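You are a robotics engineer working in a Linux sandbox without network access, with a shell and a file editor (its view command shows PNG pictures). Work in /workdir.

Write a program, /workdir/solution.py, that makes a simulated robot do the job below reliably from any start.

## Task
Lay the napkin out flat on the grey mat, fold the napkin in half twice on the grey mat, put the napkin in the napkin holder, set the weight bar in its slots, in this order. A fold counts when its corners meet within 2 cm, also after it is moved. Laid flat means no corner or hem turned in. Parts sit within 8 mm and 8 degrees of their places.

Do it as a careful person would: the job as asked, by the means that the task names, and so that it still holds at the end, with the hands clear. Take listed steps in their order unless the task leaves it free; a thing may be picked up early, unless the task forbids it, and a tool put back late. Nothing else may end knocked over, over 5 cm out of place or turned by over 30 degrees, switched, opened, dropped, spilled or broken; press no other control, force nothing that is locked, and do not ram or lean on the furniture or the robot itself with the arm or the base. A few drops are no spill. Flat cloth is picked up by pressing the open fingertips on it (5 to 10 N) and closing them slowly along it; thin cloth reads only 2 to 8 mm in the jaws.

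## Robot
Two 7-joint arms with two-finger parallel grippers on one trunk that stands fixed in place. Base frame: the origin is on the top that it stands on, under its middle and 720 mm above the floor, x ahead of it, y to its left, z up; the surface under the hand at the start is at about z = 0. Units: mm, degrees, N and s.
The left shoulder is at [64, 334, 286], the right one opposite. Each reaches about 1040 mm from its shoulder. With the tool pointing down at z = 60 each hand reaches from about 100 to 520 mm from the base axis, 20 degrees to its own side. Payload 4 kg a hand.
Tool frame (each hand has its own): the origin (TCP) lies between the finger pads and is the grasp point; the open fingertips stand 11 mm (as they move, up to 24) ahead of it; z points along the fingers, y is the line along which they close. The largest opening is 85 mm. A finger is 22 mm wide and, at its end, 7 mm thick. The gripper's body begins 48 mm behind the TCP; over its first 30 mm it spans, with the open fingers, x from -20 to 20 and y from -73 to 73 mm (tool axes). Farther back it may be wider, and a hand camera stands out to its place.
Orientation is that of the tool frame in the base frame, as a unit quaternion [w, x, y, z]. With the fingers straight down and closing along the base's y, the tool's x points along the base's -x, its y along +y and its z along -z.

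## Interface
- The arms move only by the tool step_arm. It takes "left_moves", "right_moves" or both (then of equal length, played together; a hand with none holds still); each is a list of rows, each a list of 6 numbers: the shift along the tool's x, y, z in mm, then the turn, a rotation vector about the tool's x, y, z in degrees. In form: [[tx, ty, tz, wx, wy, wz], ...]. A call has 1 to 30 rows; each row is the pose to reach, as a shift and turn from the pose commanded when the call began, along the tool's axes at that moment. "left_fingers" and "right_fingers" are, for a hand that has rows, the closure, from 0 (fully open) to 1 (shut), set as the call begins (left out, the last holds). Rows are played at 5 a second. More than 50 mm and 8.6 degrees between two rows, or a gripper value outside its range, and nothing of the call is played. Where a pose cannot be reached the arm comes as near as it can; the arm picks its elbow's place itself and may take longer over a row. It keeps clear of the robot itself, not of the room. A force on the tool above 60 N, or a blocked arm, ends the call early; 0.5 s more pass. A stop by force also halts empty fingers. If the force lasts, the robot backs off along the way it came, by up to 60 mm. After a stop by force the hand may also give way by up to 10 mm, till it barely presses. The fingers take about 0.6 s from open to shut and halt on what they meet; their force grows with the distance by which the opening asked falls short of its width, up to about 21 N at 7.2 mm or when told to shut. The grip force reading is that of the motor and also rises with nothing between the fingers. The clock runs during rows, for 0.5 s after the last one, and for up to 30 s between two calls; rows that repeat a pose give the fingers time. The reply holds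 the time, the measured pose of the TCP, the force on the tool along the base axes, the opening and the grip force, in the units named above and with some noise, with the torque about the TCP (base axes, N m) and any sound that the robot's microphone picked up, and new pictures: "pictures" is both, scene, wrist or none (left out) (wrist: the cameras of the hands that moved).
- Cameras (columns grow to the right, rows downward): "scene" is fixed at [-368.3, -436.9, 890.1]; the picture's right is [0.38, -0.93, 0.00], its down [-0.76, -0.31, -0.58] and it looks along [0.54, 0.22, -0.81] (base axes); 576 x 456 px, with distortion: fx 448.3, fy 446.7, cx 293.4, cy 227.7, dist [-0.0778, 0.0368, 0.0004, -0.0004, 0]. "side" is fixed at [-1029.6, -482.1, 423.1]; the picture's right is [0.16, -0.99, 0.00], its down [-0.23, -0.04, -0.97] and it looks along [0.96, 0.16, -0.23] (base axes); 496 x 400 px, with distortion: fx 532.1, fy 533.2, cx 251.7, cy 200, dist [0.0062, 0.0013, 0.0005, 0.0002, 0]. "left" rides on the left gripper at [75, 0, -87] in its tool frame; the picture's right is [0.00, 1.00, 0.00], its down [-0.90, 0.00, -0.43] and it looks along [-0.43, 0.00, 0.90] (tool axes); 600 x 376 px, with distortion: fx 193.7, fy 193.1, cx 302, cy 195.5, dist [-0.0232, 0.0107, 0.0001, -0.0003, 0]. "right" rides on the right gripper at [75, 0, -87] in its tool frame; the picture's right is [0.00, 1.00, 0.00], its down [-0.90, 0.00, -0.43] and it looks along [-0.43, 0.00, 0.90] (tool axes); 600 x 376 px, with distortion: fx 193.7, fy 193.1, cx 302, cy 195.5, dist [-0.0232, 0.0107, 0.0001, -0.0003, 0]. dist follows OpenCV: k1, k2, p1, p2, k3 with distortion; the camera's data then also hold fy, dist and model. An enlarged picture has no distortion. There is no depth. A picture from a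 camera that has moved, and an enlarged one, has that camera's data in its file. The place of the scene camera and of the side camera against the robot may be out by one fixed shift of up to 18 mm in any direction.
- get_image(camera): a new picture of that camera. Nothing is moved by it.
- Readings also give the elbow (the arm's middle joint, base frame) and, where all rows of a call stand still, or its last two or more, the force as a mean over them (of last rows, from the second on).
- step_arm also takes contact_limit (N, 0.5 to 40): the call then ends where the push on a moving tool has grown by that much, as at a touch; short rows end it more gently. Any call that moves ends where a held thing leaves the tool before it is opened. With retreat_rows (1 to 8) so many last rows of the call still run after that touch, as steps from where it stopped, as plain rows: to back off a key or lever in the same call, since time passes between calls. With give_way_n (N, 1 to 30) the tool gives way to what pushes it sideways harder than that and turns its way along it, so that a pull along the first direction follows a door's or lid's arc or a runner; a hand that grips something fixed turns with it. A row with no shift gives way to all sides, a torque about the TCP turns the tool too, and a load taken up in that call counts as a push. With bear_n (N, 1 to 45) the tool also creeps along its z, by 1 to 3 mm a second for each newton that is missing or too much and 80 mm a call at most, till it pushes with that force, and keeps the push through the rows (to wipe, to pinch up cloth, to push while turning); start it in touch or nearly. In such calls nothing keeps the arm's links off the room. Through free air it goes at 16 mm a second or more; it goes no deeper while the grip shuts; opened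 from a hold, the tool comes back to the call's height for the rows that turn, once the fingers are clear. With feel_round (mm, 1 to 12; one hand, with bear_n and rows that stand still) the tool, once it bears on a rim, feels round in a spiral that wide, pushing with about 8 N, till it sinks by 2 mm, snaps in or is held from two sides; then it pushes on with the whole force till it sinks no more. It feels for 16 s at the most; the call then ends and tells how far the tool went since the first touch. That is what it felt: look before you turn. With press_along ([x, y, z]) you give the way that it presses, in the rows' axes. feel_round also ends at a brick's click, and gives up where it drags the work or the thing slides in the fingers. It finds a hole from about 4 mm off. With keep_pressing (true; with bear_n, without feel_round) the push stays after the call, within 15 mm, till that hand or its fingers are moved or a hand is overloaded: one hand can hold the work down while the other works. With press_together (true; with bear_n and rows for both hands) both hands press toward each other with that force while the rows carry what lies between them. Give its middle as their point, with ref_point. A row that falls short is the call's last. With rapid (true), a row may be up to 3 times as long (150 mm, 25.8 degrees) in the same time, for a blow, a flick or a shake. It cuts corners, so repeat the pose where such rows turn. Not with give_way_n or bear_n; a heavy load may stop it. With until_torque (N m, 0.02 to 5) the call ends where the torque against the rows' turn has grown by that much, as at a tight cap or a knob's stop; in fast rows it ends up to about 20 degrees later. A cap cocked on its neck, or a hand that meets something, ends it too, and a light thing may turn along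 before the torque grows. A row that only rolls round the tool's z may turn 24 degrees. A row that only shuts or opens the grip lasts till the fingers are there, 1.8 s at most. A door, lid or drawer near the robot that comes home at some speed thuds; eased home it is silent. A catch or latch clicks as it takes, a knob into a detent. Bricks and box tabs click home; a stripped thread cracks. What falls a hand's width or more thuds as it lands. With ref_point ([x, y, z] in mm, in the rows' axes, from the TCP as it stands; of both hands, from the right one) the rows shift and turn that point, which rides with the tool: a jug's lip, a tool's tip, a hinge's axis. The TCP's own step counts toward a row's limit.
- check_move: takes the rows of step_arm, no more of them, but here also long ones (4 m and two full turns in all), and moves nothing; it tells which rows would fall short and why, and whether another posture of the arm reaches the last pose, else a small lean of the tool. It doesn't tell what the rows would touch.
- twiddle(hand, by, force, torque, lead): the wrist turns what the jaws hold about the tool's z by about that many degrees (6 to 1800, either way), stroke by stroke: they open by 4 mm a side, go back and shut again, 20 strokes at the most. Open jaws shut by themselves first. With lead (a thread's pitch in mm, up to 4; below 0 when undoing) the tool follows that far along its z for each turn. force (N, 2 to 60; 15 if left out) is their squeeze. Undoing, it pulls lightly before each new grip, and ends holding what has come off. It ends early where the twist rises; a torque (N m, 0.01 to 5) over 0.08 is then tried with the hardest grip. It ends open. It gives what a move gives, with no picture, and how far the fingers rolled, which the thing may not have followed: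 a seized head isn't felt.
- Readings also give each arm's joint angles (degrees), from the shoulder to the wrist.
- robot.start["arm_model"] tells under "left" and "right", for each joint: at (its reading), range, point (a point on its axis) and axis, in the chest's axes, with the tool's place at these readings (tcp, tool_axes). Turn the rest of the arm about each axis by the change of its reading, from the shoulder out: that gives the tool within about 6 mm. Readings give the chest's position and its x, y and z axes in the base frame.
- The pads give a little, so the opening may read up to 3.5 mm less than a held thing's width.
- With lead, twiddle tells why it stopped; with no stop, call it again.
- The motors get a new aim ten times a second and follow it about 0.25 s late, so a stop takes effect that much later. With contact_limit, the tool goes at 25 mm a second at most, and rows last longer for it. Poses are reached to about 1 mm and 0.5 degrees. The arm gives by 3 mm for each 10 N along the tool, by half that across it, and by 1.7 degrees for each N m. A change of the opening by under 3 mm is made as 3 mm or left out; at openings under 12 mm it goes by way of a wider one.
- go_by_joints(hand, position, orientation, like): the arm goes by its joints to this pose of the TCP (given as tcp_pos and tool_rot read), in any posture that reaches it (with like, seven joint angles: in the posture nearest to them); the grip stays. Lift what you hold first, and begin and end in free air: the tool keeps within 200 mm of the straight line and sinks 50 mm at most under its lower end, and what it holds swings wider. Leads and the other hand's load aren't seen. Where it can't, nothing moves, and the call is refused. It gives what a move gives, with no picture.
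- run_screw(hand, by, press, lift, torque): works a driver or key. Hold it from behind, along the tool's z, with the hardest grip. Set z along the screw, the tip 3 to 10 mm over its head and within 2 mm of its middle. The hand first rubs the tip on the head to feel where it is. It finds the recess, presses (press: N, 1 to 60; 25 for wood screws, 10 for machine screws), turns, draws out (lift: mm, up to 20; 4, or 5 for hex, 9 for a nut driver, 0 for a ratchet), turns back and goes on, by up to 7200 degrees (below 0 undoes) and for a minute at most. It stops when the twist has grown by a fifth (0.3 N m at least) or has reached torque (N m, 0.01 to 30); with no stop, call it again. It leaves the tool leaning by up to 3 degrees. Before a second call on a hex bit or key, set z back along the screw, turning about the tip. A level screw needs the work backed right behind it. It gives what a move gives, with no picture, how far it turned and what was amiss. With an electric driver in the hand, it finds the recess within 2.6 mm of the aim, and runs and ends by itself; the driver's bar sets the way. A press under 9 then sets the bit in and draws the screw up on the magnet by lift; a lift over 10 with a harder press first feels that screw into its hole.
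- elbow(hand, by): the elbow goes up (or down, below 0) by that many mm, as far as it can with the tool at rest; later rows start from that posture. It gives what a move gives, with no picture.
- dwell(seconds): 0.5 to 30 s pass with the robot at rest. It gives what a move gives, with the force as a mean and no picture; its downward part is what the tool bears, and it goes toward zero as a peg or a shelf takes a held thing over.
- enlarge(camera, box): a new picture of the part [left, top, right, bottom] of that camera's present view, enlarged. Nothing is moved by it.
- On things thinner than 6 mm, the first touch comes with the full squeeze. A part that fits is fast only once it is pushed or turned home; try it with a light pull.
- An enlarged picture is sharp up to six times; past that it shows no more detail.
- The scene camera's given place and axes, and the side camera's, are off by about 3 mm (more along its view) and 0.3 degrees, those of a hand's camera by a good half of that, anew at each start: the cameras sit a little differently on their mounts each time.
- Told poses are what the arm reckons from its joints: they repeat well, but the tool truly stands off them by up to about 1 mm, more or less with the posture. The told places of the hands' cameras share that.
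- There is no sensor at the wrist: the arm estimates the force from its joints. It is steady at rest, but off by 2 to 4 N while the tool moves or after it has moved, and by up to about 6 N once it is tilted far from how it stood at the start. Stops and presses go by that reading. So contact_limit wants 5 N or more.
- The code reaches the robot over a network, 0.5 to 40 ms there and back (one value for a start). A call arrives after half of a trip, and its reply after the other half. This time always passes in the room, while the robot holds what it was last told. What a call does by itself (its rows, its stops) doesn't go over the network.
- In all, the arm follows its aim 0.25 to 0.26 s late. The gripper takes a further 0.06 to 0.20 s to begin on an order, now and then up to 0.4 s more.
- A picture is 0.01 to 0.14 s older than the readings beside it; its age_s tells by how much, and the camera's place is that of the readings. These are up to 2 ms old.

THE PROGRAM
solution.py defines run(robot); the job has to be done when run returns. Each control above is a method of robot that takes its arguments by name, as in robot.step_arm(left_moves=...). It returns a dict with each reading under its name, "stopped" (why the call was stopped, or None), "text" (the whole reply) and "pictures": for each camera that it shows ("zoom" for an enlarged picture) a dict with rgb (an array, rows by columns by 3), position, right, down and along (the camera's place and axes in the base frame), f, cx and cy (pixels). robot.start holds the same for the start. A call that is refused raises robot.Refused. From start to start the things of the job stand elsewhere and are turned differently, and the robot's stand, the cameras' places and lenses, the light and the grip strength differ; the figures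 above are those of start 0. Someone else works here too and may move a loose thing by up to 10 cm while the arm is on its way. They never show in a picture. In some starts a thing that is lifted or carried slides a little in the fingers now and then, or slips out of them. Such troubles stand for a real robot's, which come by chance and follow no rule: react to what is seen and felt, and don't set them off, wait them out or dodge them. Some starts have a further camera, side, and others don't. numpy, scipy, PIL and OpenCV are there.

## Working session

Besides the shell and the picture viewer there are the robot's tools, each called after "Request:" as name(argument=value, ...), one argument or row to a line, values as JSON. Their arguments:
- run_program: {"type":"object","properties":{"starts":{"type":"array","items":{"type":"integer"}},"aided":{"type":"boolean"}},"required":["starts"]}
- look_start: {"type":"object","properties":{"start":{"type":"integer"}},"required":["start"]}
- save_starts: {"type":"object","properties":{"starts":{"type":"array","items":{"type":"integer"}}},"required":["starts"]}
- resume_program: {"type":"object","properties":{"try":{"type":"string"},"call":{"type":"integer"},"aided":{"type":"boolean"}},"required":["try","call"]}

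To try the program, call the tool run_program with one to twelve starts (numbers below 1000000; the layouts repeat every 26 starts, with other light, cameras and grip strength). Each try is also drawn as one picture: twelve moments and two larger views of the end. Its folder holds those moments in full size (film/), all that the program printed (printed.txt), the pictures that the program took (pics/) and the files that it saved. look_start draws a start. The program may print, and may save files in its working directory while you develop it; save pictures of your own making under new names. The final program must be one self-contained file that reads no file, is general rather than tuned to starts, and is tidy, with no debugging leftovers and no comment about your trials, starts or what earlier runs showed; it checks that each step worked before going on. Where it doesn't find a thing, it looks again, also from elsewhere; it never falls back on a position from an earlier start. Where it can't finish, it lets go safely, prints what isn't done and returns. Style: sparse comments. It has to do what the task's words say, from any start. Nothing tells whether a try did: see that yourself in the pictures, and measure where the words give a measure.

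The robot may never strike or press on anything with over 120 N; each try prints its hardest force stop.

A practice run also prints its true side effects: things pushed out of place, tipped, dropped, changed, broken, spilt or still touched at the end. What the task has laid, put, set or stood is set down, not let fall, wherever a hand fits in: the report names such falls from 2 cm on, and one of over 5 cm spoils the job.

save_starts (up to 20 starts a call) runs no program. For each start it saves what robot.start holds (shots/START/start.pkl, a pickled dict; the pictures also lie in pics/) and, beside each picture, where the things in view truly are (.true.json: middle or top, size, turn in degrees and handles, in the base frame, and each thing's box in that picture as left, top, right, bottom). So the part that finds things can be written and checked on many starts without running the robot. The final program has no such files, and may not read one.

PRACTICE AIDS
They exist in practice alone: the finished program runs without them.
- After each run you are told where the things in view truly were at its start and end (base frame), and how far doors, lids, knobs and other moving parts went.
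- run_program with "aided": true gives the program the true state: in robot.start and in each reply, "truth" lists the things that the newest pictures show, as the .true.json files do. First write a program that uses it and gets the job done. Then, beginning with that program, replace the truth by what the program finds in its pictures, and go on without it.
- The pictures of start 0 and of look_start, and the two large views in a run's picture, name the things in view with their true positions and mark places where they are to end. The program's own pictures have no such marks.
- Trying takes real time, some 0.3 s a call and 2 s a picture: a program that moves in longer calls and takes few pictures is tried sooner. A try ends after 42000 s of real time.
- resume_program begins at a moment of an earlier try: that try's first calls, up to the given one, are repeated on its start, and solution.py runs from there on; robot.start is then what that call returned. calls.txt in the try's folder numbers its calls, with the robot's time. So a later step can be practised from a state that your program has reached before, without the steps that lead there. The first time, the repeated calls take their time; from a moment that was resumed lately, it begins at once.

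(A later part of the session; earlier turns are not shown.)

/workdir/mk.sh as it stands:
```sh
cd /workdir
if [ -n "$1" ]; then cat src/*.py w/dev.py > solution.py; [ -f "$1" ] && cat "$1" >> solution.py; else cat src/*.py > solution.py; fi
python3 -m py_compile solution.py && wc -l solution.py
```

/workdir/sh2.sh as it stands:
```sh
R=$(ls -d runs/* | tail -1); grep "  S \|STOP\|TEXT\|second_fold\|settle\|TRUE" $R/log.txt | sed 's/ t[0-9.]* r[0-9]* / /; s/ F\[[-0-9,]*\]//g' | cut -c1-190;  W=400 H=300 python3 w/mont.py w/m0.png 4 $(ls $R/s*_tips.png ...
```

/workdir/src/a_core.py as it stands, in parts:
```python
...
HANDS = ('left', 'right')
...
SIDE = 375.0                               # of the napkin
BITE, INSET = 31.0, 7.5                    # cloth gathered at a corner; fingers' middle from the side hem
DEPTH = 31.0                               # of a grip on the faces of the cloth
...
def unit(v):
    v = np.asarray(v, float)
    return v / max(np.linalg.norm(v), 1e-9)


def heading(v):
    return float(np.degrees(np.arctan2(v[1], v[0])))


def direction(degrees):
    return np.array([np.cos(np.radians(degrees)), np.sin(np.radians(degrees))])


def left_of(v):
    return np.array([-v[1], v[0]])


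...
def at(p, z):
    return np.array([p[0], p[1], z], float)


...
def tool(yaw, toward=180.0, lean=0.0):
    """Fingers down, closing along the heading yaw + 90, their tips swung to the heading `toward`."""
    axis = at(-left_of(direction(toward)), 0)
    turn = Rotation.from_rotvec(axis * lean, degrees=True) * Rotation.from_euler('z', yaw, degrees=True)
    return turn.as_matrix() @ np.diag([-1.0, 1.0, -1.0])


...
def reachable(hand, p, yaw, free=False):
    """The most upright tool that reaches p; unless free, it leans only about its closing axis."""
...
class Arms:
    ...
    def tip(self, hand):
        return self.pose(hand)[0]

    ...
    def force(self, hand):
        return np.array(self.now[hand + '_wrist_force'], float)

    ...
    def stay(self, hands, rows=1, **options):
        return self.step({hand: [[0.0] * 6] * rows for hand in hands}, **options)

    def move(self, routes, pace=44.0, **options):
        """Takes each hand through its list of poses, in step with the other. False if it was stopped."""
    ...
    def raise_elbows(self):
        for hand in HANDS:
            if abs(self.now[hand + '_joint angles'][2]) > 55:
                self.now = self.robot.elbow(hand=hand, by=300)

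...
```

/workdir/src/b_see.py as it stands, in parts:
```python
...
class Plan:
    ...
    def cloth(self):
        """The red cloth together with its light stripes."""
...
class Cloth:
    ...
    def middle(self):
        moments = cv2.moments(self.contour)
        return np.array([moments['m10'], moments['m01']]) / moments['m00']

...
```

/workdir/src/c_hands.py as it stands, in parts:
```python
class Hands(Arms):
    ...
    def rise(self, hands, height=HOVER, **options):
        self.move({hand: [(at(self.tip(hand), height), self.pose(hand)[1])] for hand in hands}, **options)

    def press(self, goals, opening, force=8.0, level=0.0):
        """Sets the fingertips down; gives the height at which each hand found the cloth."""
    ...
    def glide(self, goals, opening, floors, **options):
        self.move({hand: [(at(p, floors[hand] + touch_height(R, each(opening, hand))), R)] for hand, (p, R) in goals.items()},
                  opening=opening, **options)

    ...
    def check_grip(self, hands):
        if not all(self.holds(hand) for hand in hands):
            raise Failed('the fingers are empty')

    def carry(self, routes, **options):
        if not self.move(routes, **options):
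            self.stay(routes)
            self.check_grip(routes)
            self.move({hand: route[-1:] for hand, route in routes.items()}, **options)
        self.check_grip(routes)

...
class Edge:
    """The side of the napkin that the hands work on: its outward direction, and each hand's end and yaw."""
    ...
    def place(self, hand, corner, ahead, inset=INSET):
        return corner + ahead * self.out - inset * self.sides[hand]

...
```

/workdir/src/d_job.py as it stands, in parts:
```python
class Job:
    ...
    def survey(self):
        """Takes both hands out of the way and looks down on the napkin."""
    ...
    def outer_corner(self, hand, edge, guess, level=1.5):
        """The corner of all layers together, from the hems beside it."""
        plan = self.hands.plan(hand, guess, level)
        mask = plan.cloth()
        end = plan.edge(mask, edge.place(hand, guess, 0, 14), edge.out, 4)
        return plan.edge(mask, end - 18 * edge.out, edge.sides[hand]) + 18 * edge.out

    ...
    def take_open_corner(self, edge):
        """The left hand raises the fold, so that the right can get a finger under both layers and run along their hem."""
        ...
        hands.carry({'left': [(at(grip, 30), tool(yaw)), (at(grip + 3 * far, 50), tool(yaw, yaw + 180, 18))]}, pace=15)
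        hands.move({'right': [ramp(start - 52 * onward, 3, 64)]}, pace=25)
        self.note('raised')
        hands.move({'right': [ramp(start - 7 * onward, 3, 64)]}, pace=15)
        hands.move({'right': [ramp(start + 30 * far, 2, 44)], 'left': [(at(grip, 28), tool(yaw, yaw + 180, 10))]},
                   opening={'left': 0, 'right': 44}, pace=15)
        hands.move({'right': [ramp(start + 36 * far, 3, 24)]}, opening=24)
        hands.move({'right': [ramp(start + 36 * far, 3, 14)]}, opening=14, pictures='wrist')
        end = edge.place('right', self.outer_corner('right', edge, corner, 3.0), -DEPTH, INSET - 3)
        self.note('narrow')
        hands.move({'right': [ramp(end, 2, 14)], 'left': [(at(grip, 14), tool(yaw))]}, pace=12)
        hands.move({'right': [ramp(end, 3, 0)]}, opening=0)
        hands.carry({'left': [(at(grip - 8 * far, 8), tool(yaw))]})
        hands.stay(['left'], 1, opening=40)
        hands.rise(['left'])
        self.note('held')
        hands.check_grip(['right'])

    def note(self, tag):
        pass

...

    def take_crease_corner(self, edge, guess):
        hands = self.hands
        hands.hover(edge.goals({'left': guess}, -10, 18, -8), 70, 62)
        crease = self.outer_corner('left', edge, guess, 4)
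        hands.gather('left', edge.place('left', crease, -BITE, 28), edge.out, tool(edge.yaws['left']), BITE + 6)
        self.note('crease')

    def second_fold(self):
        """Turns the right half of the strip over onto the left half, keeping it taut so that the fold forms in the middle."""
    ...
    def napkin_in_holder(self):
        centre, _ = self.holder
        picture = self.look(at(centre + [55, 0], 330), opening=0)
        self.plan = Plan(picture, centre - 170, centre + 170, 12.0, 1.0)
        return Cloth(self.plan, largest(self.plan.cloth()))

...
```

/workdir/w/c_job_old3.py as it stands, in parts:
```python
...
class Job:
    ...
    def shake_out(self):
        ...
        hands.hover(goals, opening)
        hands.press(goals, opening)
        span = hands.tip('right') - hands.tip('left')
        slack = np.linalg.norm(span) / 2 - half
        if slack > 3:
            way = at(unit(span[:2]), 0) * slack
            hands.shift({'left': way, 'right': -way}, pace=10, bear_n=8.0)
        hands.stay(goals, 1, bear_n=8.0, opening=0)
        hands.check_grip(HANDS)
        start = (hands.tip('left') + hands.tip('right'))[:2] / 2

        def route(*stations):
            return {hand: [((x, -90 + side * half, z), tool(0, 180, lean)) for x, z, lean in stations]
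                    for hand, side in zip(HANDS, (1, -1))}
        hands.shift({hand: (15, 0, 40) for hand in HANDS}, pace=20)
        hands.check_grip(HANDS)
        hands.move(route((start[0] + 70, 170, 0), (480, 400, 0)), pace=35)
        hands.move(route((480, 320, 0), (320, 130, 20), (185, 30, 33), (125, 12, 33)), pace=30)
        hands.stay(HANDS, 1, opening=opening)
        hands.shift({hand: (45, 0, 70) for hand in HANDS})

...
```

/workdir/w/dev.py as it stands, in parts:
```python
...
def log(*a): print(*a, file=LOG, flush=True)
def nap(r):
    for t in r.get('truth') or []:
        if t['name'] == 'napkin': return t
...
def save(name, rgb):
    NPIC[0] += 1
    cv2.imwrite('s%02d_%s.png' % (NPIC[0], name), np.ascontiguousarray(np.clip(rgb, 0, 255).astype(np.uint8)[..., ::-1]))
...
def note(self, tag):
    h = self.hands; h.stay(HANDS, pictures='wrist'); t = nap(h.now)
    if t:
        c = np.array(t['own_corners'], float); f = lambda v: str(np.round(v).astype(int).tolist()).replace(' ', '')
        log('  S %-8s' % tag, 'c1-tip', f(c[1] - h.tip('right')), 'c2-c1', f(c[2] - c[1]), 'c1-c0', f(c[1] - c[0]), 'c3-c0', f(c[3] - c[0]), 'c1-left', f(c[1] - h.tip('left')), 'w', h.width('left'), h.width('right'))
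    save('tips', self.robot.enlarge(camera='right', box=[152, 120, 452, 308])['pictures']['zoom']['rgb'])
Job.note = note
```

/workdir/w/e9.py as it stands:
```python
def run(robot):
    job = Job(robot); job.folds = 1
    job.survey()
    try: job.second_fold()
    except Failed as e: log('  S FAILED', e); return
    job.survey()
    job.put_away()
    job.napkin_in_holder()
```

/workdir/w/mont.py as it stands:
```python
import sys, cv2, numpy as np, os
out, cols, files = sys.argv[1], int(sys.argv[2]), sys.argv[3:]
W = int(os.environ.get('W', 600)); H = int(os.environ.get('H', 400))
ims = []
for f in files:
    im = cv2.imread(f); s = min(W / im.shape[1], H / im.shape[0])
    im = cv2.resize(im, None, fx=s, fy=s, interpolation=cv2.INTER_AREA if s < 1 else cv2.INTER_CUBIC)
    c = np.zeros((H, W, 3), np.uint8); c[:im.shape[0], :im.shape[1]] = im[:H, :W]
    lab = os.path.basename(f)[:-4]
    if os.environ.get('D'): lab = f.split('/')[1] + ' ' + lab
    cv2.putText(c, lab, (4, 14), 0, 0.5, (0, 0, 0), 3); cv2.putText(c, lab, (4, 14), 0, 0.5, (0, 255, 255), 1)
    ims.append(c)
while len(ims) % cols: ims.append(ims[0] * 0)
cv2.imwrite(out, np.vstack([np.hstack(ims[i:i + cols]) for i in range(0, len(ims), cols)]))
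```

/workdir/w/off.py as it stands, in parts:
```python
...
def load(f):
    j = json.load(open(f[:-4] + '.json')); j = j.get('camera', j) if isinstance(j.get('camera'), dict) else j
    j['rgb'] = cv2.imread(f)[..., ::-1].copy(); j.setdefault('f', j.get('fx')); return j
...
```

View /workdir/w/m0.png

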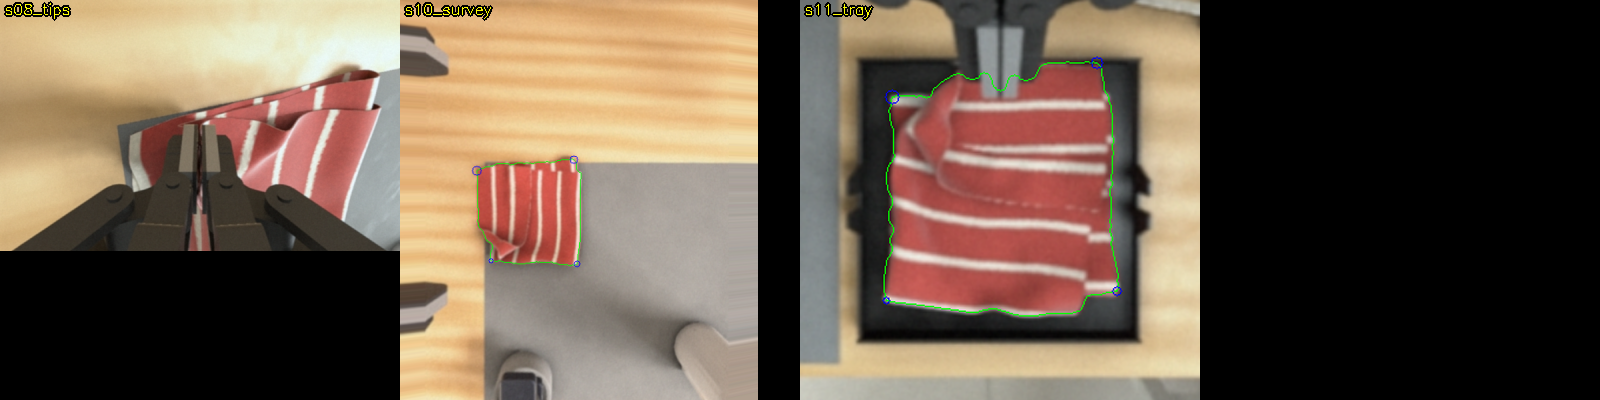

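```bash
cd /workdir && sed -n '/def second_fold/,/# Putting away/p' w/d_job_122.py; sed -n '/S crease/,$p' runs/142_start4/log.txt | grep -v EDGE | tail -9 | head -5 | cut -c1-150; W=400 H=250 python3 w/mont.py w/m0.png 4 runs/143_start4/s0[5-9]_tips.png; ls runs/143_start4/pics | tail -30 | tr '\n' ' '
```

```text
    def second_fold(self):
        """Turns the right half of the strip over onto the left half."""
        hands = self.hands
        near_left, near_right, far_right, far_left = self.cloth.square
        onward = unit(far_left + near_left - far_right - near_right)
        yaws = {'left': heading(onward) - 90, 'right': heading(onward) + 90}
        hands.move({'left': [((300, 0, 130), tool(45))], 'right': [((430, -330, 130), tool(130))]})
        self.take_end(Edge(-onward, left_of(onward), yaws), {'left': near_right, 'right': far_right})
        edge = Edge(onward, left_of(onward), yaws)
        start = {hand: hands.tip(hand)[:2] + INSET * edge.sides[hand] for hand in HANDS}
        hands.carry(edge.route(start, (45, 95, 0)), pace=28, pictures='wrist')
        plan = hands.plan('right', start['right'])
        behind = np.linalg.norm(plan.xy - edge.place('right', start['right'], 0, 15), axis=2) < 15
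        if plan.cloth()[behind].mean() > 0.3:
            hands.carry(edge.route(start, (18, 39, 0)), pace=22)
            raise Failed('the lower layer stayed behind')
        start['left'] += 4 * edge.sides['left']
        hands.carry(edge.route(start, (125, 130, 0), (190, 120, 0)), pace=28)
        hands.raise_elbows()
        hands.carry(edge.route(start, (215, 115, 0)), pace=28, pictures='wrist')
        aims = {hand: self.outer_corner(hand, edge, guess - 17 * onward) for hand, guess in zip(HANDS, (near_left, far_left))}
        aims['left'] += edge.sides['left'] * ((start['left'] - start['right'] - aims['left'] + aims['right']) @ edge.sides['left'])
        aims['right'] += 4 * edge.sides['right']
        aims['left'] += 4 * edge.sides['right']
        self.drop(edge, aims)
        self.folds = 2
        posts = {hand: edge.place(hand, p, -48, 10) for hand, p in aims.items()}
        hands.one_finger(posts, onward, yaws, (20, 36, 48, 62), 1.5, 3)
        hands.rise(HANDS)

    def drop(self, edge, aims):
        hands = self.hands
        hands.carry(edge.route(aims, (-88, 60, 0), (-48, 30, 0)), pace=22)
        hands.stay(HANDS, 1, opening=60)
        hands.rise(HANDS, 50)

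    # Putting away
second_fold:9    t186.3 r148 l[253,43,30] F[0,1,0] w50.8 r[394,104,79] F[-1,0,0] w24.0 | [[397,79,1],[405,99,3],[398,118,8],[405,81,1]] 0.28 51.0
second_fold:8    t189.2 r158 l[253,43,30] F[0,1,0] w50.8 r[470,-200,170] F[1,-1,-2] w24.0 | [[397,79,1],[405,99,3],[398,118,8],[405,81,1]] 0.28 51.0
note:1           t190.6 r164 l[253,43,30] F[0,1,0] w50.8 r[470,-201,170] F[1,-1,-2] w24.0 | [[397,79,1],[405,99,3],[398,118,8],[405,81,1]] 0.28 51.0
  S released c1-tip [-65,300,-167] c2-c1 [-7,19,5] c1-c0 [8,20,2] c3-c0 [8,2,0] c1-left [152,56,-27] w 50.8 24.0
survey:3         t191.8 r167 l[252,44,130] F[0,-1,-1] w85.2 r[470,-201,170] F[0,0,-2] w85.2 | [[397,79,1],[407,99,4],[398,118,8],[405,81,1]] 0.3 27.0
130_right.json 130_right.png 131_left.json 131_left.png 131_right.json 131_right.png 132_zoom.json 132_zoom.png 134_left.json 134_left.png 134_right.json 134_right.png 135_zoom.json 135_zoom.png 140_left.json 140_left.png 140_right.json 140_right.png 141_zoom.json 141_zoom.png 145_zoom.json 145_zoom.png 146_right.json 146_right.png 148_right.json 148_right.png 150_right.json 150_right.png 161_right.json 161_right.png 
```

```bash
cd /workdir && python3 - <<'E'
import pickle,glob
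s=pickle.load(open(sorted(glob.glob('shots/*/start.pkl'))[0],'rb'))
for h in ('left','right'):
    m=s['arm_model'][h]
    js=m['joints'] if isinstance(m,dict) and 'joints' in m else m
    print(h,[ (j['at'],j['range']) for j in js] if isinstance(js,list) else js.keys())
E
grep -m1 -A12 "^9[0-9] \|^8[5-9] " runs/143_start4/calls.txt | head -3; grep "swing left" runs/143_start4/log.txt | head -2
```

```text
left dict_keys(['at', 'range', 'point', 'axis', 'slides', 'tcp', 'tool_axes'])
right dict_keys(['at', 'range', 'point', 'axis', 'slides', 'tcp', 'tool_axes'])
85 151.7 s step_arm
86 151.8 s enlarge
87 153.9 s step_arm
swing left [36.4, 14.8, -5.5, 69.8, -7.3, 87.5, 48.2] 131.1
swing left [37.3, 14.7, -3.8, 70.1, -8.1, 87.4, 49.0] 192.6
```

```bash
cd /workdir && python3 - <<'E'
import pickle,glob
s=pickle.load(open(sorted(glob.glob('shots/*/start.pkl'))[0],'rb'))
for h in ('left','right'): print(h,s['arm_model'][h]['range'])
s=open('src/d_job.py').read()
old=s[s.index("        hands.carry({'left': [(at(grip - 8 * far, 8), tool(yaw))]})"):s.index("    def note(")]
new='''        hands.check_grip(HANDS)
        self.note('held')
        return (grip - crease) @ onward

'''
s=s.replace(old,new)
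old=s[s.index("    def take_crease_corner("):s.index("        self.folds = 2")]
new='''    def second_fold(self):
        """Turns the right half of the strip over onto the left half, keeping it taut so that the fold forms in the middle."""
        hands = self.hands
        near_left, near_right, far_right, far_left = self.cloth.square
        onward = unit(far_left + near_left - far_right - near_right)
        far, yaw = -left_of(onward), heading(onward)
        yaws = {'left': yaw - 90, 'right': yaw + 90}
        tail = self.take_open_corner(Edge(-onward, left_of(onward), yaws))
        edge = Edge(onward, left_of(onward), yaws)

        def route(hinges, *stations):
            """A station is the angle through which the half has turned, and how far the right hand leans."""
            routes = {'left': [], 'right': []}
            for angle, lean in stations:
                along, up = direction(angle)
                reach = SIDE / 2 - DEPTH - 6
                routes['right'].append((at(hinges['right'] - reach * along * onward, reach * up), tool(yaw + 90, yaw + 180, lean)))
                reach = SIDE / 2 - tail - 6 - 20 * up
                routes['left'].append((at(hinges['left'] - reach * along * onward + 20 * up * far, reach * up + 10 * along ** 2), tool(yaw + angle)))
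            return routes
        hinges = {'left': hands.tip('left')[:2] + (SIDE / 2 - tail) * onward, 'right': hands.tip('right')[:2] + (SIDE / 2 - DEPTH) * onward}
        hands.carry(route(hinges, (15, -45), (35, -25), (60, -10), (85, 0)), pace=28)
        log('  S joints', hands.now['left_joint angles'])
        hands.raise_elbows()
        hands.carry(route(hinges, (105, 0)), pace=28, pictures='wrist')
        self.note('over')
        corner = self.outer_corner('right', edge, far_left - 12 * onward)
        shift = edge.place('right', corner, -SIDE / 2) - hinges['right']
        hinges = {hand: p + shift for hand, p in hinges.items()}
        hands.carry(route(hinges, (130, 10), (150, 20), (165, 25), (176, 25)), pace=22)
        log('  S joints', hands.now['left_joint angles'])
        self.note('placed')
        hands.stay(HANDS, 1, opening={'left': 36, 'right': 24})
        hands.move({'right': edge.route({'right': corner}, (12, 12, 12), (17, 80, 0))['right']}, pace=15)
        hands.move({'right': [((470, -200, 170), tool(135))]})
'''
s=s.replace(old,new)
open('src/d_job.py','w').write(s)
s=open('w/dev.py').read()
s=s.replace("""    save('tips', self.robot.enlarge(camera='right', box=[152, 120, 452, 308])['pictures']['zoom']['rgb'])
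Job.note""","""    save('tips', self.robot.enlarge(camera='right', box=[152, 120, 452, 308])['pictures']['zoom']['rgb'] if tag not in ('over', 'placed') else h.now['pictures']['right']['rgb'][40:340, 60:540])
Job.note""")
open('w/dev.py','w').write(s)
E
sh mk.sh w/e9.py
```

```text
left [[-175.0, 175.0], [-126.0, 126.0], [-175.0, 175.0], [2.0, 145.0], [-175.0, 175.0], [-117.0, 117.0], [-175.0, 175.0]]
right [[-175.0, 175.0], [-126.0, 126.0], [-175.0, 175.0], [2.0, 145.0], [-175.0, 175.0], [-117.0, 117.0], [-175.0, 175.0]]
1074 solution.py
```

Request:
resume_program(
  try="133_start4",
  call=64,
  aided=true,
)

```text
start 4: the program ran to its end; ended at 170 s after 33 calls; force stops 0; side effects: nh napkin is still touched; picture: runs/144_start4/film.png
truly, at the start (base frame, mm): napkin middle [215.0, -120.0, 10.0], its own corners [[74.0, 35.0, 1.0], [73.0, -244.0, 1.0], [212.0, -250.0, 13.0], [299.0, 17.0, 2.0]], 57% lying open; grey mat top [182.0, -180.0, 0.0], turned -90.0 degrees; napkin holder top [100.0, -580.0, 4.0], turned -90.0 degrees; weight bar middle [283.0, -641.0, 17.0], turned 79.0 degrees; napkin holder middle [100.0, -580.0, 21.0], turned -90.0 degrees
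truly, at the end (base frame, mm): napkin middle [306.0, 4.0, 8.0], its own corners [[400.0, 79.0, 3.0], [369.0, 28.0, 4.0], [358.0, 34.0, 5.0], [407.0, 80.0, 1.0]], 22% lying open; grey mat top [182.0, -180.0, 0.0], turned -90.0 degrees; napkin holder top [100.0, -580.0, 4.0], turned -90.0 degrees; weight bar middle [283.0, -641.0, 17.0], turned 79.0 degrees; plate rack leaflet middle [404.0, 120.0, -172.0], turned -90.0 degrees
```

```bash
cd /workdir && sh sh2.sh | tail -n +5; R=$(ls -d runs/* | tail -1); grep "put_away\|TRAY" $R/log.txt | sed 's/ t[0-9.]* r[0-9]* / /; s/ F\[[-0-9,]*\]//g' | cut -c1-170; W=400 H=400 python3 w/mont.py w/m0.png 4 $(ls $R/s*_tips.png | tail -3 | head -2) $(ls $R/s*survey.png | tail -1) $R/s*tray.png
```

```text
  S held     c1-tip [3,-21,14] c2-c1 [-2,-4,3] c1-c0 [-2,-362,19] c3-c0 [6,1,-2] c1-left [162,-31,9] w 2.0 2.0
second_fold:13   l[254,-133,111] w2.0 r[394,-130,150] w2.0 | [[401,69,5],[396,-130,175],[395,-129,180],[407,70,2]] 0.3 180.0
  S joints [77.3, 35.9, 16.3, 90.7, -11.5, 54.6, -53.1]
second_fold:3    l[254,-95,109] w2.0 r[393,-77,145] w2.0 | [[401,69,5],[395,-77,171],[393,-77,175],[407,70,2]] 0.26 175.0
  S over     c1-tip [2,-1,25] c2-c1 [-2,1,4] c1-c0 [-6,-147,166] c3-c0 [6,1,-3] c1-left [141,17,63] w 2.0 2.0
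second_fold:11   l[252,12,19] w2.0 r[392,43,10] w2.0 | [[401,69,4],[395,54,33],[393,56,36],[408,70,2]] 0.22 37.0
  S joints [83.1, 36.5, 32.9, 122.0, -37.2, 30.8, -109.4]
  S placed   c1-tip [2,11,23] c2-c1 [-2,2,3] c1-c0 [-6,-15,29] c3-c0 [7,1,-2] c1-left [143,42,14] w 2.0 2.0
second_fold:1    l[255,13,20] w36.0 r[388,45,9] w24.0 | [[397,77,0],[368,25,4],[357,32,5],[407,77,3]] 0.21 54.0
second_fold:9    l[255,13,20] w36.0 r[412,91,83] w24.0 | [[400,79,3],[369,28,4],[358,34,5],[407,80,1]] 0.22 54.0
  S FAILED an arm could not reach its place[ WARN:0@0.026] global loadsave.cpp:275 findDecoder imread_('runs/144_start4/s*tray.png'): can't open/read file: check file path/integrity
Traceback (most recent call last):
  File "/workdir/w/mont.py", line 6, in <module>
    im = cv2.imread(f); s = min(W / im.shape[1], H / im.shape[0])
                                    ^^^^^^^^
AttributeError: 'NoneType' object has no attribute 'shape'
```

View /workdir/w/m0.png

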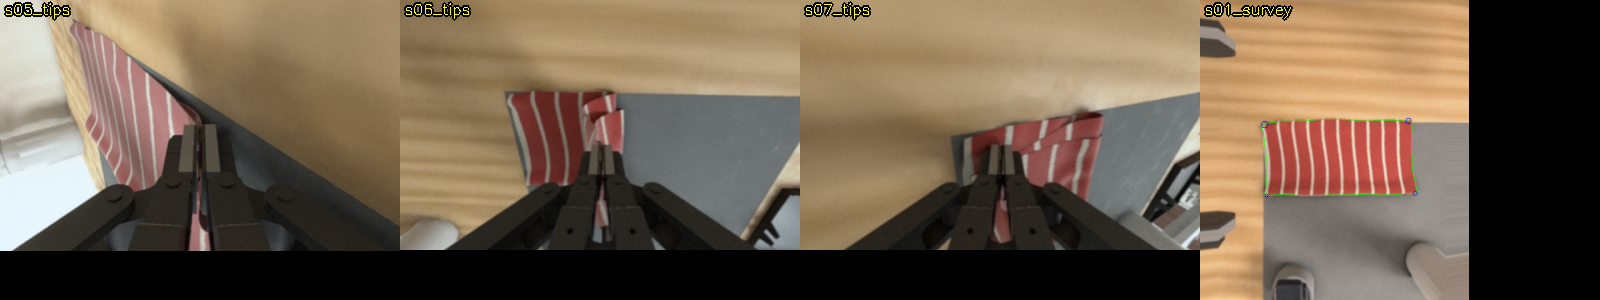

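```bash
cd /workdir && sed -n '/S narrow/,$p' runs/144_start4/log.txt | grep -v "EDGE\|  S" | cut -c1-190 | sed 's/ t[0-9.]* r[0-9]* / /'; sed -n '/S over/,$p' runs/143_start4/log.txt | grep -v "EDGE\|  S" | head -4| cut -c1-190 | sed 's/ t[0-9.]* r[0-9]* / /'; ls runs/144_start4/film; L=$(ls runs/144_start4/pics/*_left.png | tail -2); W=600 H=376 python3 w/mont.py w/m0.png 2 $L $(ls runs/144_start4/film/* | tail -2)
```

```text
take_open_c:8    l[237,-262,14] F[-1,0,-1] w2.0 r[397,-269,14] F[0,2,-3] w14.4 | [[401,69,4],[401,-292,23],[400,-297,26],[407,70,2]] 0.5 29.0
take_open_c:1    l[237,-262,14] F[-1,0,-1] w2.0 r[396,-272,9] F[0,2,-2] w2.0 | [[401,69,4],[399,-293,23],[397,-297,26],[407,70,2]] 0.5 29.0
note:1           l[237,-262,14] F[-1,0,-1] w2.0 r[396,-272,9] F[0,2,-2] w2.0 | [[401,69,4],[399,-293,23],[397,-297,26],[407,70,2]] 0.5 29.0
second_fold:13   l[254,-133,111] F[-1,-1,0] w2.0 r[394,-130,150] F[-2,0,-3] w2.0 | [[401,69,5],[396,-130,175],[395,-129,180],[407,70,2]] 0.3 180.0
second_fold:3    l[254,-95,109] F[0,-1,1] w2.0 r[393,-77,145] F[0,2,-1] w2.0 | [[401,69,5],[395,-77,171],[393,-77,175],[407,70,2]] 0.26 175.0
note:1           l[254,-95,108] F[0,0,0] w2.0 r[393,-77,146] F[-1,1,-1] w2.0 | [[401,69,5],[395,-78,171],[393,-77,175],[407,70,2]] 0.26 175.0
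second_fold:11   l[252,12,19] F[12,1,-2] w2.0 r[392,43,10] F[-15,-4,1] w2.0 | [[401,69,4],[395,54,33],[393,56,36],[408,70,2]] 0.22 37.0
note:1           l[252,12,19] F[12,1,-2] w2.0 r[393,43,10] F[-14,-4,1] w2.0 | [[401,69,4],[395,54,33],[393,56,36],[408,70,2]] 0.22 38.0
second_fold:1    l[255,13,20] F[-1,0,-1] w36.0 r[388,45,9] F[0,-2,2] w24.0 | [[397,77,0],[368,25,4],[357,32,5],[407,77,3]] 0.21 54.0
second_fold:9    l[255,13,20] F[-1,0,-1] w36.0 r[412,91,83] F[0,0,-2] w24.0 | [[400,79,3],[369,28,4],[358,34,5],[407,80,1]] 0.22 54.0
second_fold:10   l[250,35,30] F[1,-1,-1] w2.0 r[400,42,11] F[-2,-1,-1] w2.0 | [[398,73,1],[400,53,35],[399,54,38],[406,75,1]] 0.25 49.0
note:1           l[250,35,30] F[1,-1,-1] w2.0 r[400,41,11] F[-1,-1,-1] w2.0 | [[398,73,2],[400,52,35],[399,54,38],[406,74,1]] 0.25 49.0
second_fold:1    l[250,35,30] F[1,0,-1] w50.4 r[400,41,11] F[-1,-1,-2] w24.0 | [[398,73,2],[379,31,49],[381,87,35],[406,74,1]] 0.26 49.0
second_fold:9    l[250,35,30] F[1,-1,-1] w50.4 r[398,93,80] F[-1,2,-1] w24.0 | [[398,73,3],[401,-10,13],[398,95,9],[406,74,1]] 0.27 42.0
00_126s.png
01_136s.png
02_136s.png
03_143s.png
04_143s.png
05_151s.png
06_151s.png
07_160s.png
08_160s.png
09_170s.png
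10_170s.png
11_170s.png
```

View /workdir/w/m0.png

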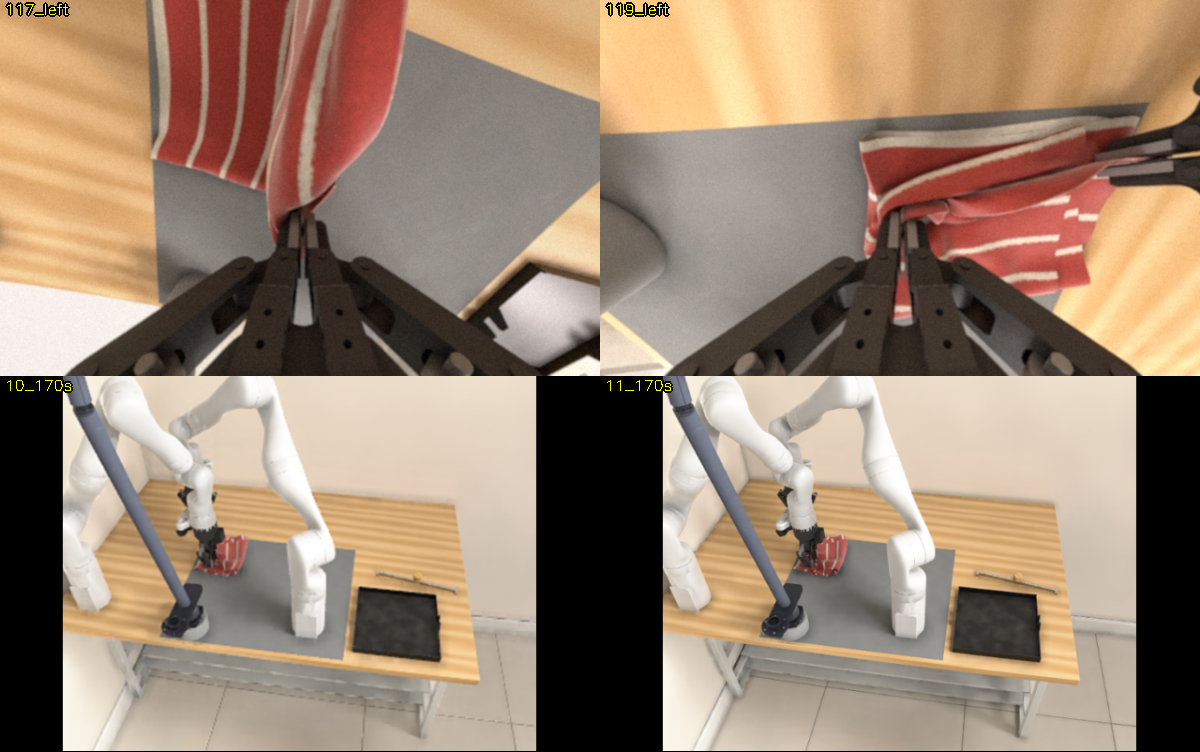

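```bash
cd /workdir && python3 - <<'E'
s=open('src/d_job.py').read()
old=s[s.index("        hands.check_grip(HANDS)\n        self.note('held')"):s.index("    def note(")]
new='''        hands.carry({'left': [(at(grip - 4 * far, 8), tool(yaw))]})
        hands.stay(['left'], 1, opening=40)
        hands.move({'left': [(at(grip, 90), tool(yaw)), ((330, 150, 200), tool(45))]})
        self.note('held')
        hands.check_grip(['right'])

'''
s=s.replace(old,new)
s=s.replace("-DEPTH, INSET - 3)","-DEPTH, self.inset - 3)")
old=s[s.index("        tail = self.take_open_corner("):s.index("        self.folds = 2")]
new='''        self.take_open_corner(Edge(-onward, left_of(onward), yaws))
        edge = Edge(onward, left_of(onward), yaws)

        def route(hinge, *stations):
            """A station is the angle through which the half has turned, and how far the hand leans."""
            reach = SIDE / 2 - DEPTH - self.loop
            return {'right': [(at(hinge - reach * direction(angle)[0] * onward, reach * direction(angle)[1]), tool(yaw + 90, yaw + 180, lean))
                              for angle, lean in stations]}
        hinge = hands.tip('right')[:2] + (SIDE / 2 - DEPTH) * onward
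        hands.carry(route(hinge, (15, -45), (35, -25), (60, -10), (85, 5)), pace=28)
        hands.raise_elbows()
        hands.carry(route(hinge, (105, 10)), pace=28, pictures='wrist')
        self.note('over')
        corner = self.outer_corner('right', edge, far_left - 12 * onward)
        hinge = edge.place('right', corner, -SIDE / 2, self.inset)
        hands.carry(route(hinge, (130, 20), (150, 30), (165, 35), (176, 35)), pace=22)
        self.note('placed')
        hands.stay(['right'], 1, opening=24)
        hands.move({'right': [(at(edge.place('right', corner, ahead, self.inset), z), tool(yaw + 90, yaw + 180, lean))
                              for ahead, z, lean in ((12, 12, 25), (17, 80, 0))]}, pace=15)
'''
s=s.replace(old,new)
open('src/d_job.py','w').write(s)
E
sed -i 's/job.folds = 1$/job.folds = 1; job.inset, job.loop = 70, 6/' w/e9.py; sh mk.sh w/e9.py; cat > sh2.sh <<'E'
R=$(ls -d runs/* | tail -1); sed -n '/S held/,$p' $R/log.txt | grep "  S \|STOP\|TEXT\|second_fold\|settle\|TRUE\|TRAY" | sed 's/ t[0-9.]* r[0-9]* l[^r]*/ /' | cut -c1-160;  W=400 H=330 python3 w/mont.py w/m0.png 4 $(ls $R/s*_tips.png | tail -3 | head -2) $(ls $R/s*survey.png | tail -1) $(ls $R/s*tray.png 2>/dev/null | tail -1)
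E
```

```text
1068 solution.py
```

Request:
resume_program(
  try="133_start4",
  call=64,
  aided=true,
)

```text
start 4: the program ran to its end; ended at 165 s after 33 calls; force stops 0; side effects: nh napkin is still touched; picture: runs/145_start4/film.png
truly, at the start (base frame, mm): napkin middle [215.0, -120.0, 10.0], its own corners [[74.0, 35.0, 1.0], [73.0, -244.0, 1.0], [212.0, -250.0, 13.0], [299.0, 17.0, 2.0]], 57% lying open; grey mat top [182.0, -180.0, 0.0], turned -90.0 degrees; napkin holder top [100.0, -580.0, 4.0], turned -90.0 degrees; weight bar middle [283.0, -641.0, 17.0], turned 79.0 degrees; napkin holder middle [100.0, -580.0, 21.0], turned -90.0 degrees
truly, at the end (base frame, mm): napkin middle [319.0, -47.0, 35.0], its own corners [[400.0, 67.0, 4.0], [391.0, -8.0, 131.0], [391.0, -3.0, 138.0], [407.0, 68.0, 2.0]], 27% lying open; grey mat top [182.0, -180.0, 0.0], turned -90.0 degrees; napkin holder top [100.0, -580.0, 4.0], turned -90.0 degrees; weight bar middle [283.0, -641.0, 17.0], turned 79.0 degrees; plate rack leaflet middle [404.0, 120.0, -172.0], turned -90.0 degrees
```

```bash
cd /workdir && sh sh2.sh
```

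```text
  S held     c1-tip [64,-26,-4] c2-c1 [3,-1,0] c1-c0 [-2,-368,1] c3-c0 [7,1,-2] c1-left [67,-451,-195] w 40.0 2.0
second_fold:11   r[333,-131,150] F[-1,-1,-2] w2.0 | [[400,67,4],[389,-104,166],[381,-91,167],[407,68,2]] 0.32 175.0
second_fold:2    r[331,-79,145] F[-1,0,-1] w2.0 | [[400,67,4],[373,-39,150],[375,-34,155],[407,68,2]] 0.29 170.0
  S over     c1-tip [54,34,10] c2-c1 [2,3,3] c1-c0 [-15,-112,151] c3-c0 [7,1,-2] c1-left [54,-195,-45] w 40.0 2.0
second_fold:11   r[336,-42,128] F[-1,1,-1] w2.0 | [[400,67,4],[390,-8,130],[391,-3,138],[407,68,2]] 0.27 151.0
    TEXT right hand out of reach, approached as far as the arm can: row 3 (row 3: the arm would meet the other arm; short by 12.0 mm and 2.0 degrees)
  S FAILED an arm could not reach its place
```

View /workdir/w/m0.png

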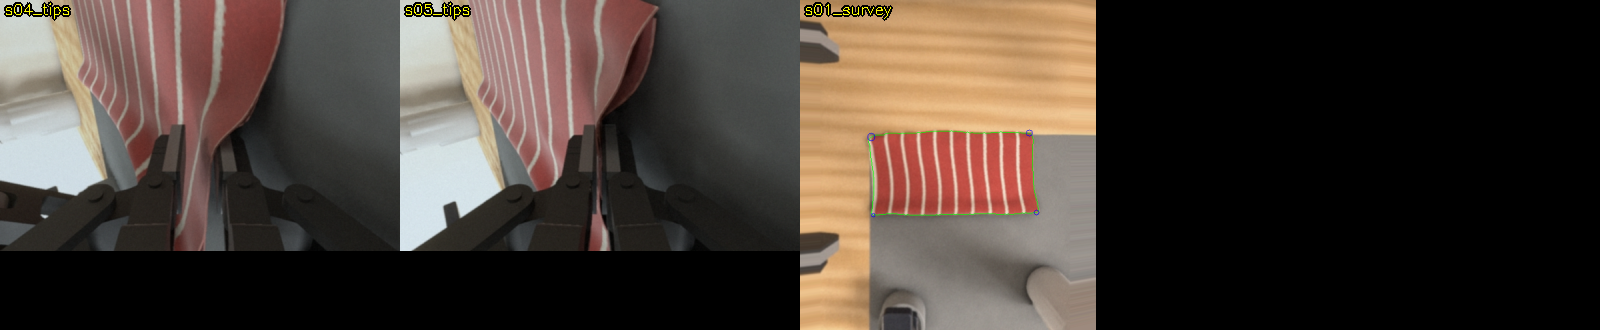

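```bash
cd /workdir && sed -i "s/((330, 150, 200), tool(45))/((450, 50, 200), tool(70)), ((520, 290, 250), tool(70))/" src/d_job.py; sh mk.sh w/e9.py
```

```text
1068 solution.py
```

Request:
resume_program(
  try="133_start4",
  call=64,
  aided=true,
)

```text
start 4: the program ran to its end; ended at 213 s after 56 calls; force stops 0; side effects: none; picture: runs/146_start4/film.png
truly, at the start (base frame, mm): napkin middle [215.0, -120.0, 10.0], its own corners [[74.0, 35.0, 1.0], [73.0, -244.0, 1.0], [212.0, -250.0, 13.0], [299.0, 17.0, 2.0]], 57% lying open; grey mat top [182.0, -180.0, 0.0], turned -90.0 degrees; napkin holder top [100.0, -580.0, 4.0], turned -90.0 degrees; weight bar middle [283.0, -641.0, 17.0], turned 79.0 degrees; napkin holder middle [100.0, -580.0, 21.0], turned -90.0 degrees
truly, at the end (base frame, mm): napkin middle [105.0, -581.0, 8.0], its own corners [[196.0, -657.0, 5.0], [179.0, -675.0, 9.0], [210.0, -666.0, 15.0], [200.0, -665.0, 5.0]], 28% lying open; grey mat top [182.0, -180.0, 0.0], turned -90.0 degrees; napkin holder top [100.0, -580.0, 4.0], turned -90.0 degrees; weight bar middle [283.0, -641.0, 17.0], turned 79.0 degrees; napkin holder middle [100.0, -580.0, 21.0], turned -90.0 degrees
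```

```bash
cd /workdir && sh sh2.sh
```

```text
  S held     c1-tip [64,-26,-5] c2-c1 [3,-1,-1] c1-c0 [-3,-370,0] c3-c0 [6,1,-2] c1-left [-124,-589,-245] w 40.0 2.0
second_fold:11   r[332,-130,149] F[0,0,-1] w2.0 | [[401,70,4],[392,-109,166],[380,-90,166],[407,71,2]] 0.33 174.0
second_fold:2    r[331,-79,146] F[0,-1,-2] w2.0 | [[401,70,4],[396,-62,162],[394,-54,163],[407,71,2]] 0.29 170.0
  S over     c1-tip [58,27,13] c2-c1 [1,4,2] c1-c0 [-12,-122,155] c3-c0 [6,1,-2] c1-left [-133,-341,-91] w 40.0 2.0
second_fold:11   r[339,41,11] F[0,-1,2] w2.4 | [[399,69,3],[404,65,10],[399,76,17],[406,70,2]] 0.26 31.0
  S placed   c1-tip [65,24,0] c2-c1 [-5,11,7] c1-c0 [5,-4,8] c3-c0 [7,1,-1] c1-left [-118,-224,-238] w 40.0 2.4
second_fold:1    r[339,40,11] F[-2,0,0] w24.4 | [[401,71,3],[410,67,6],[404,81,10],[410,71,1]] 0.27 31.0
second_fold:9    r[338,95,80] F[-1,0,-2] w24.4 | [[399,101,1],[410,97,5],[403,111,8],[409,102,1]] 0.27 31.0
  S released c1-tip [72,2,-75] c2-c1 [-7,14,3] c1-c0 [11,-4,4] c3-c0 [10,1,0] c1-left [-112,-192,-244] w 40.0 24.4
   TRUE folds 2 open 0.27 top 31.0 mid [322.0, 12.0, 4.0] d03 10 d12 16 spread 15.9 [[399,101,1],[410,97,5],[403,111,8],[409,102,1]]
   TRAY middle [ 106.3 -582.1] turn 2.9 len [196.0, 192.0, 178.0, 192.0] truth [105.0, -581.0, 8.0]
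   TRUE folds 2 open 0.28 top 29.0 mid [105.0, -581.0, 8.0] d03 9 d12 33 spread 32.8 [[196,-657,5],[179,-675,9],[210,-666,15],[200,-665,5]]
```

View /workdir/w/m0.png

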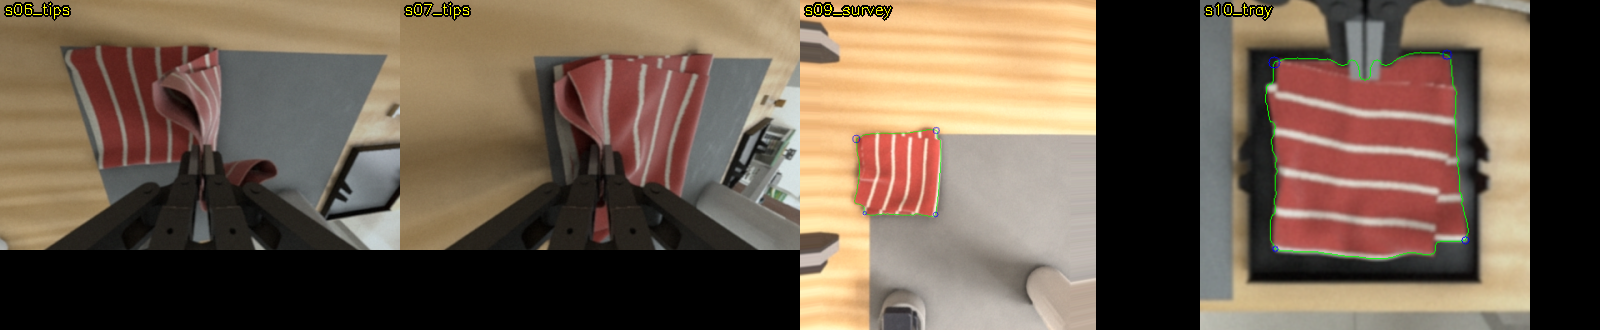

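```bash
cd /workdir; tail -2 runs/146_start4/calls.txt; cat > w/e10.py <<'E'
def run(robot):
    job = Job(robot); h = job.hands; job.holder = (np.array([100., -580.]), 0.)
    def show(tag):
        h.stay(['right'], pictures='wrist'); c = np.array(nap(h.now)['own_corners'], float)
        log('  S', tag, c[0].astype(int).tolist(), str((c[1:] - c[0]).astype(int).tolist()).replace(' ', ''), 'top', nap(h.now)['top_z'], 'spread %.0f' % max(np.linalg.norm(c[i] - c[j]) for i, j in combinations(range(4), 2)), h.tip('right').round(), h.force('right').round())
    def drag(p, steps, force):
        p = np.array(p, float); R = reachable('right', p, 0, free=True)
        h.move({'right': [(at(p, 60), R)]}, opening=0)
        floors = h.press({'right': (p, R)}, 0, force, 8.0); show('down')
        for d in steps:
            p = p + d; h.glide({'right': (p, R)}, 0, floors, pace=5); show(d)
        h.rise(['right'], 60); show('up')
    drag((150, -655), [(7, 0), (7, 0), (7, 0)], 4.0)
    drag((170, -655), [(-7, 0), (-7, 0), (-7, 0)], 4.0)
    drag((150, -655), [(7, 0), (7, 0), (7, 0)], 4.0)
    drag((165, -655), [(0, 6), (0, 6)], 4.0)
    job.napkin_in_holder()
E
sh mk.sh w/e10.py
```

```text
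119 209.9 s step_arm
120 213.2 s step_arm
1077 solution.py
```

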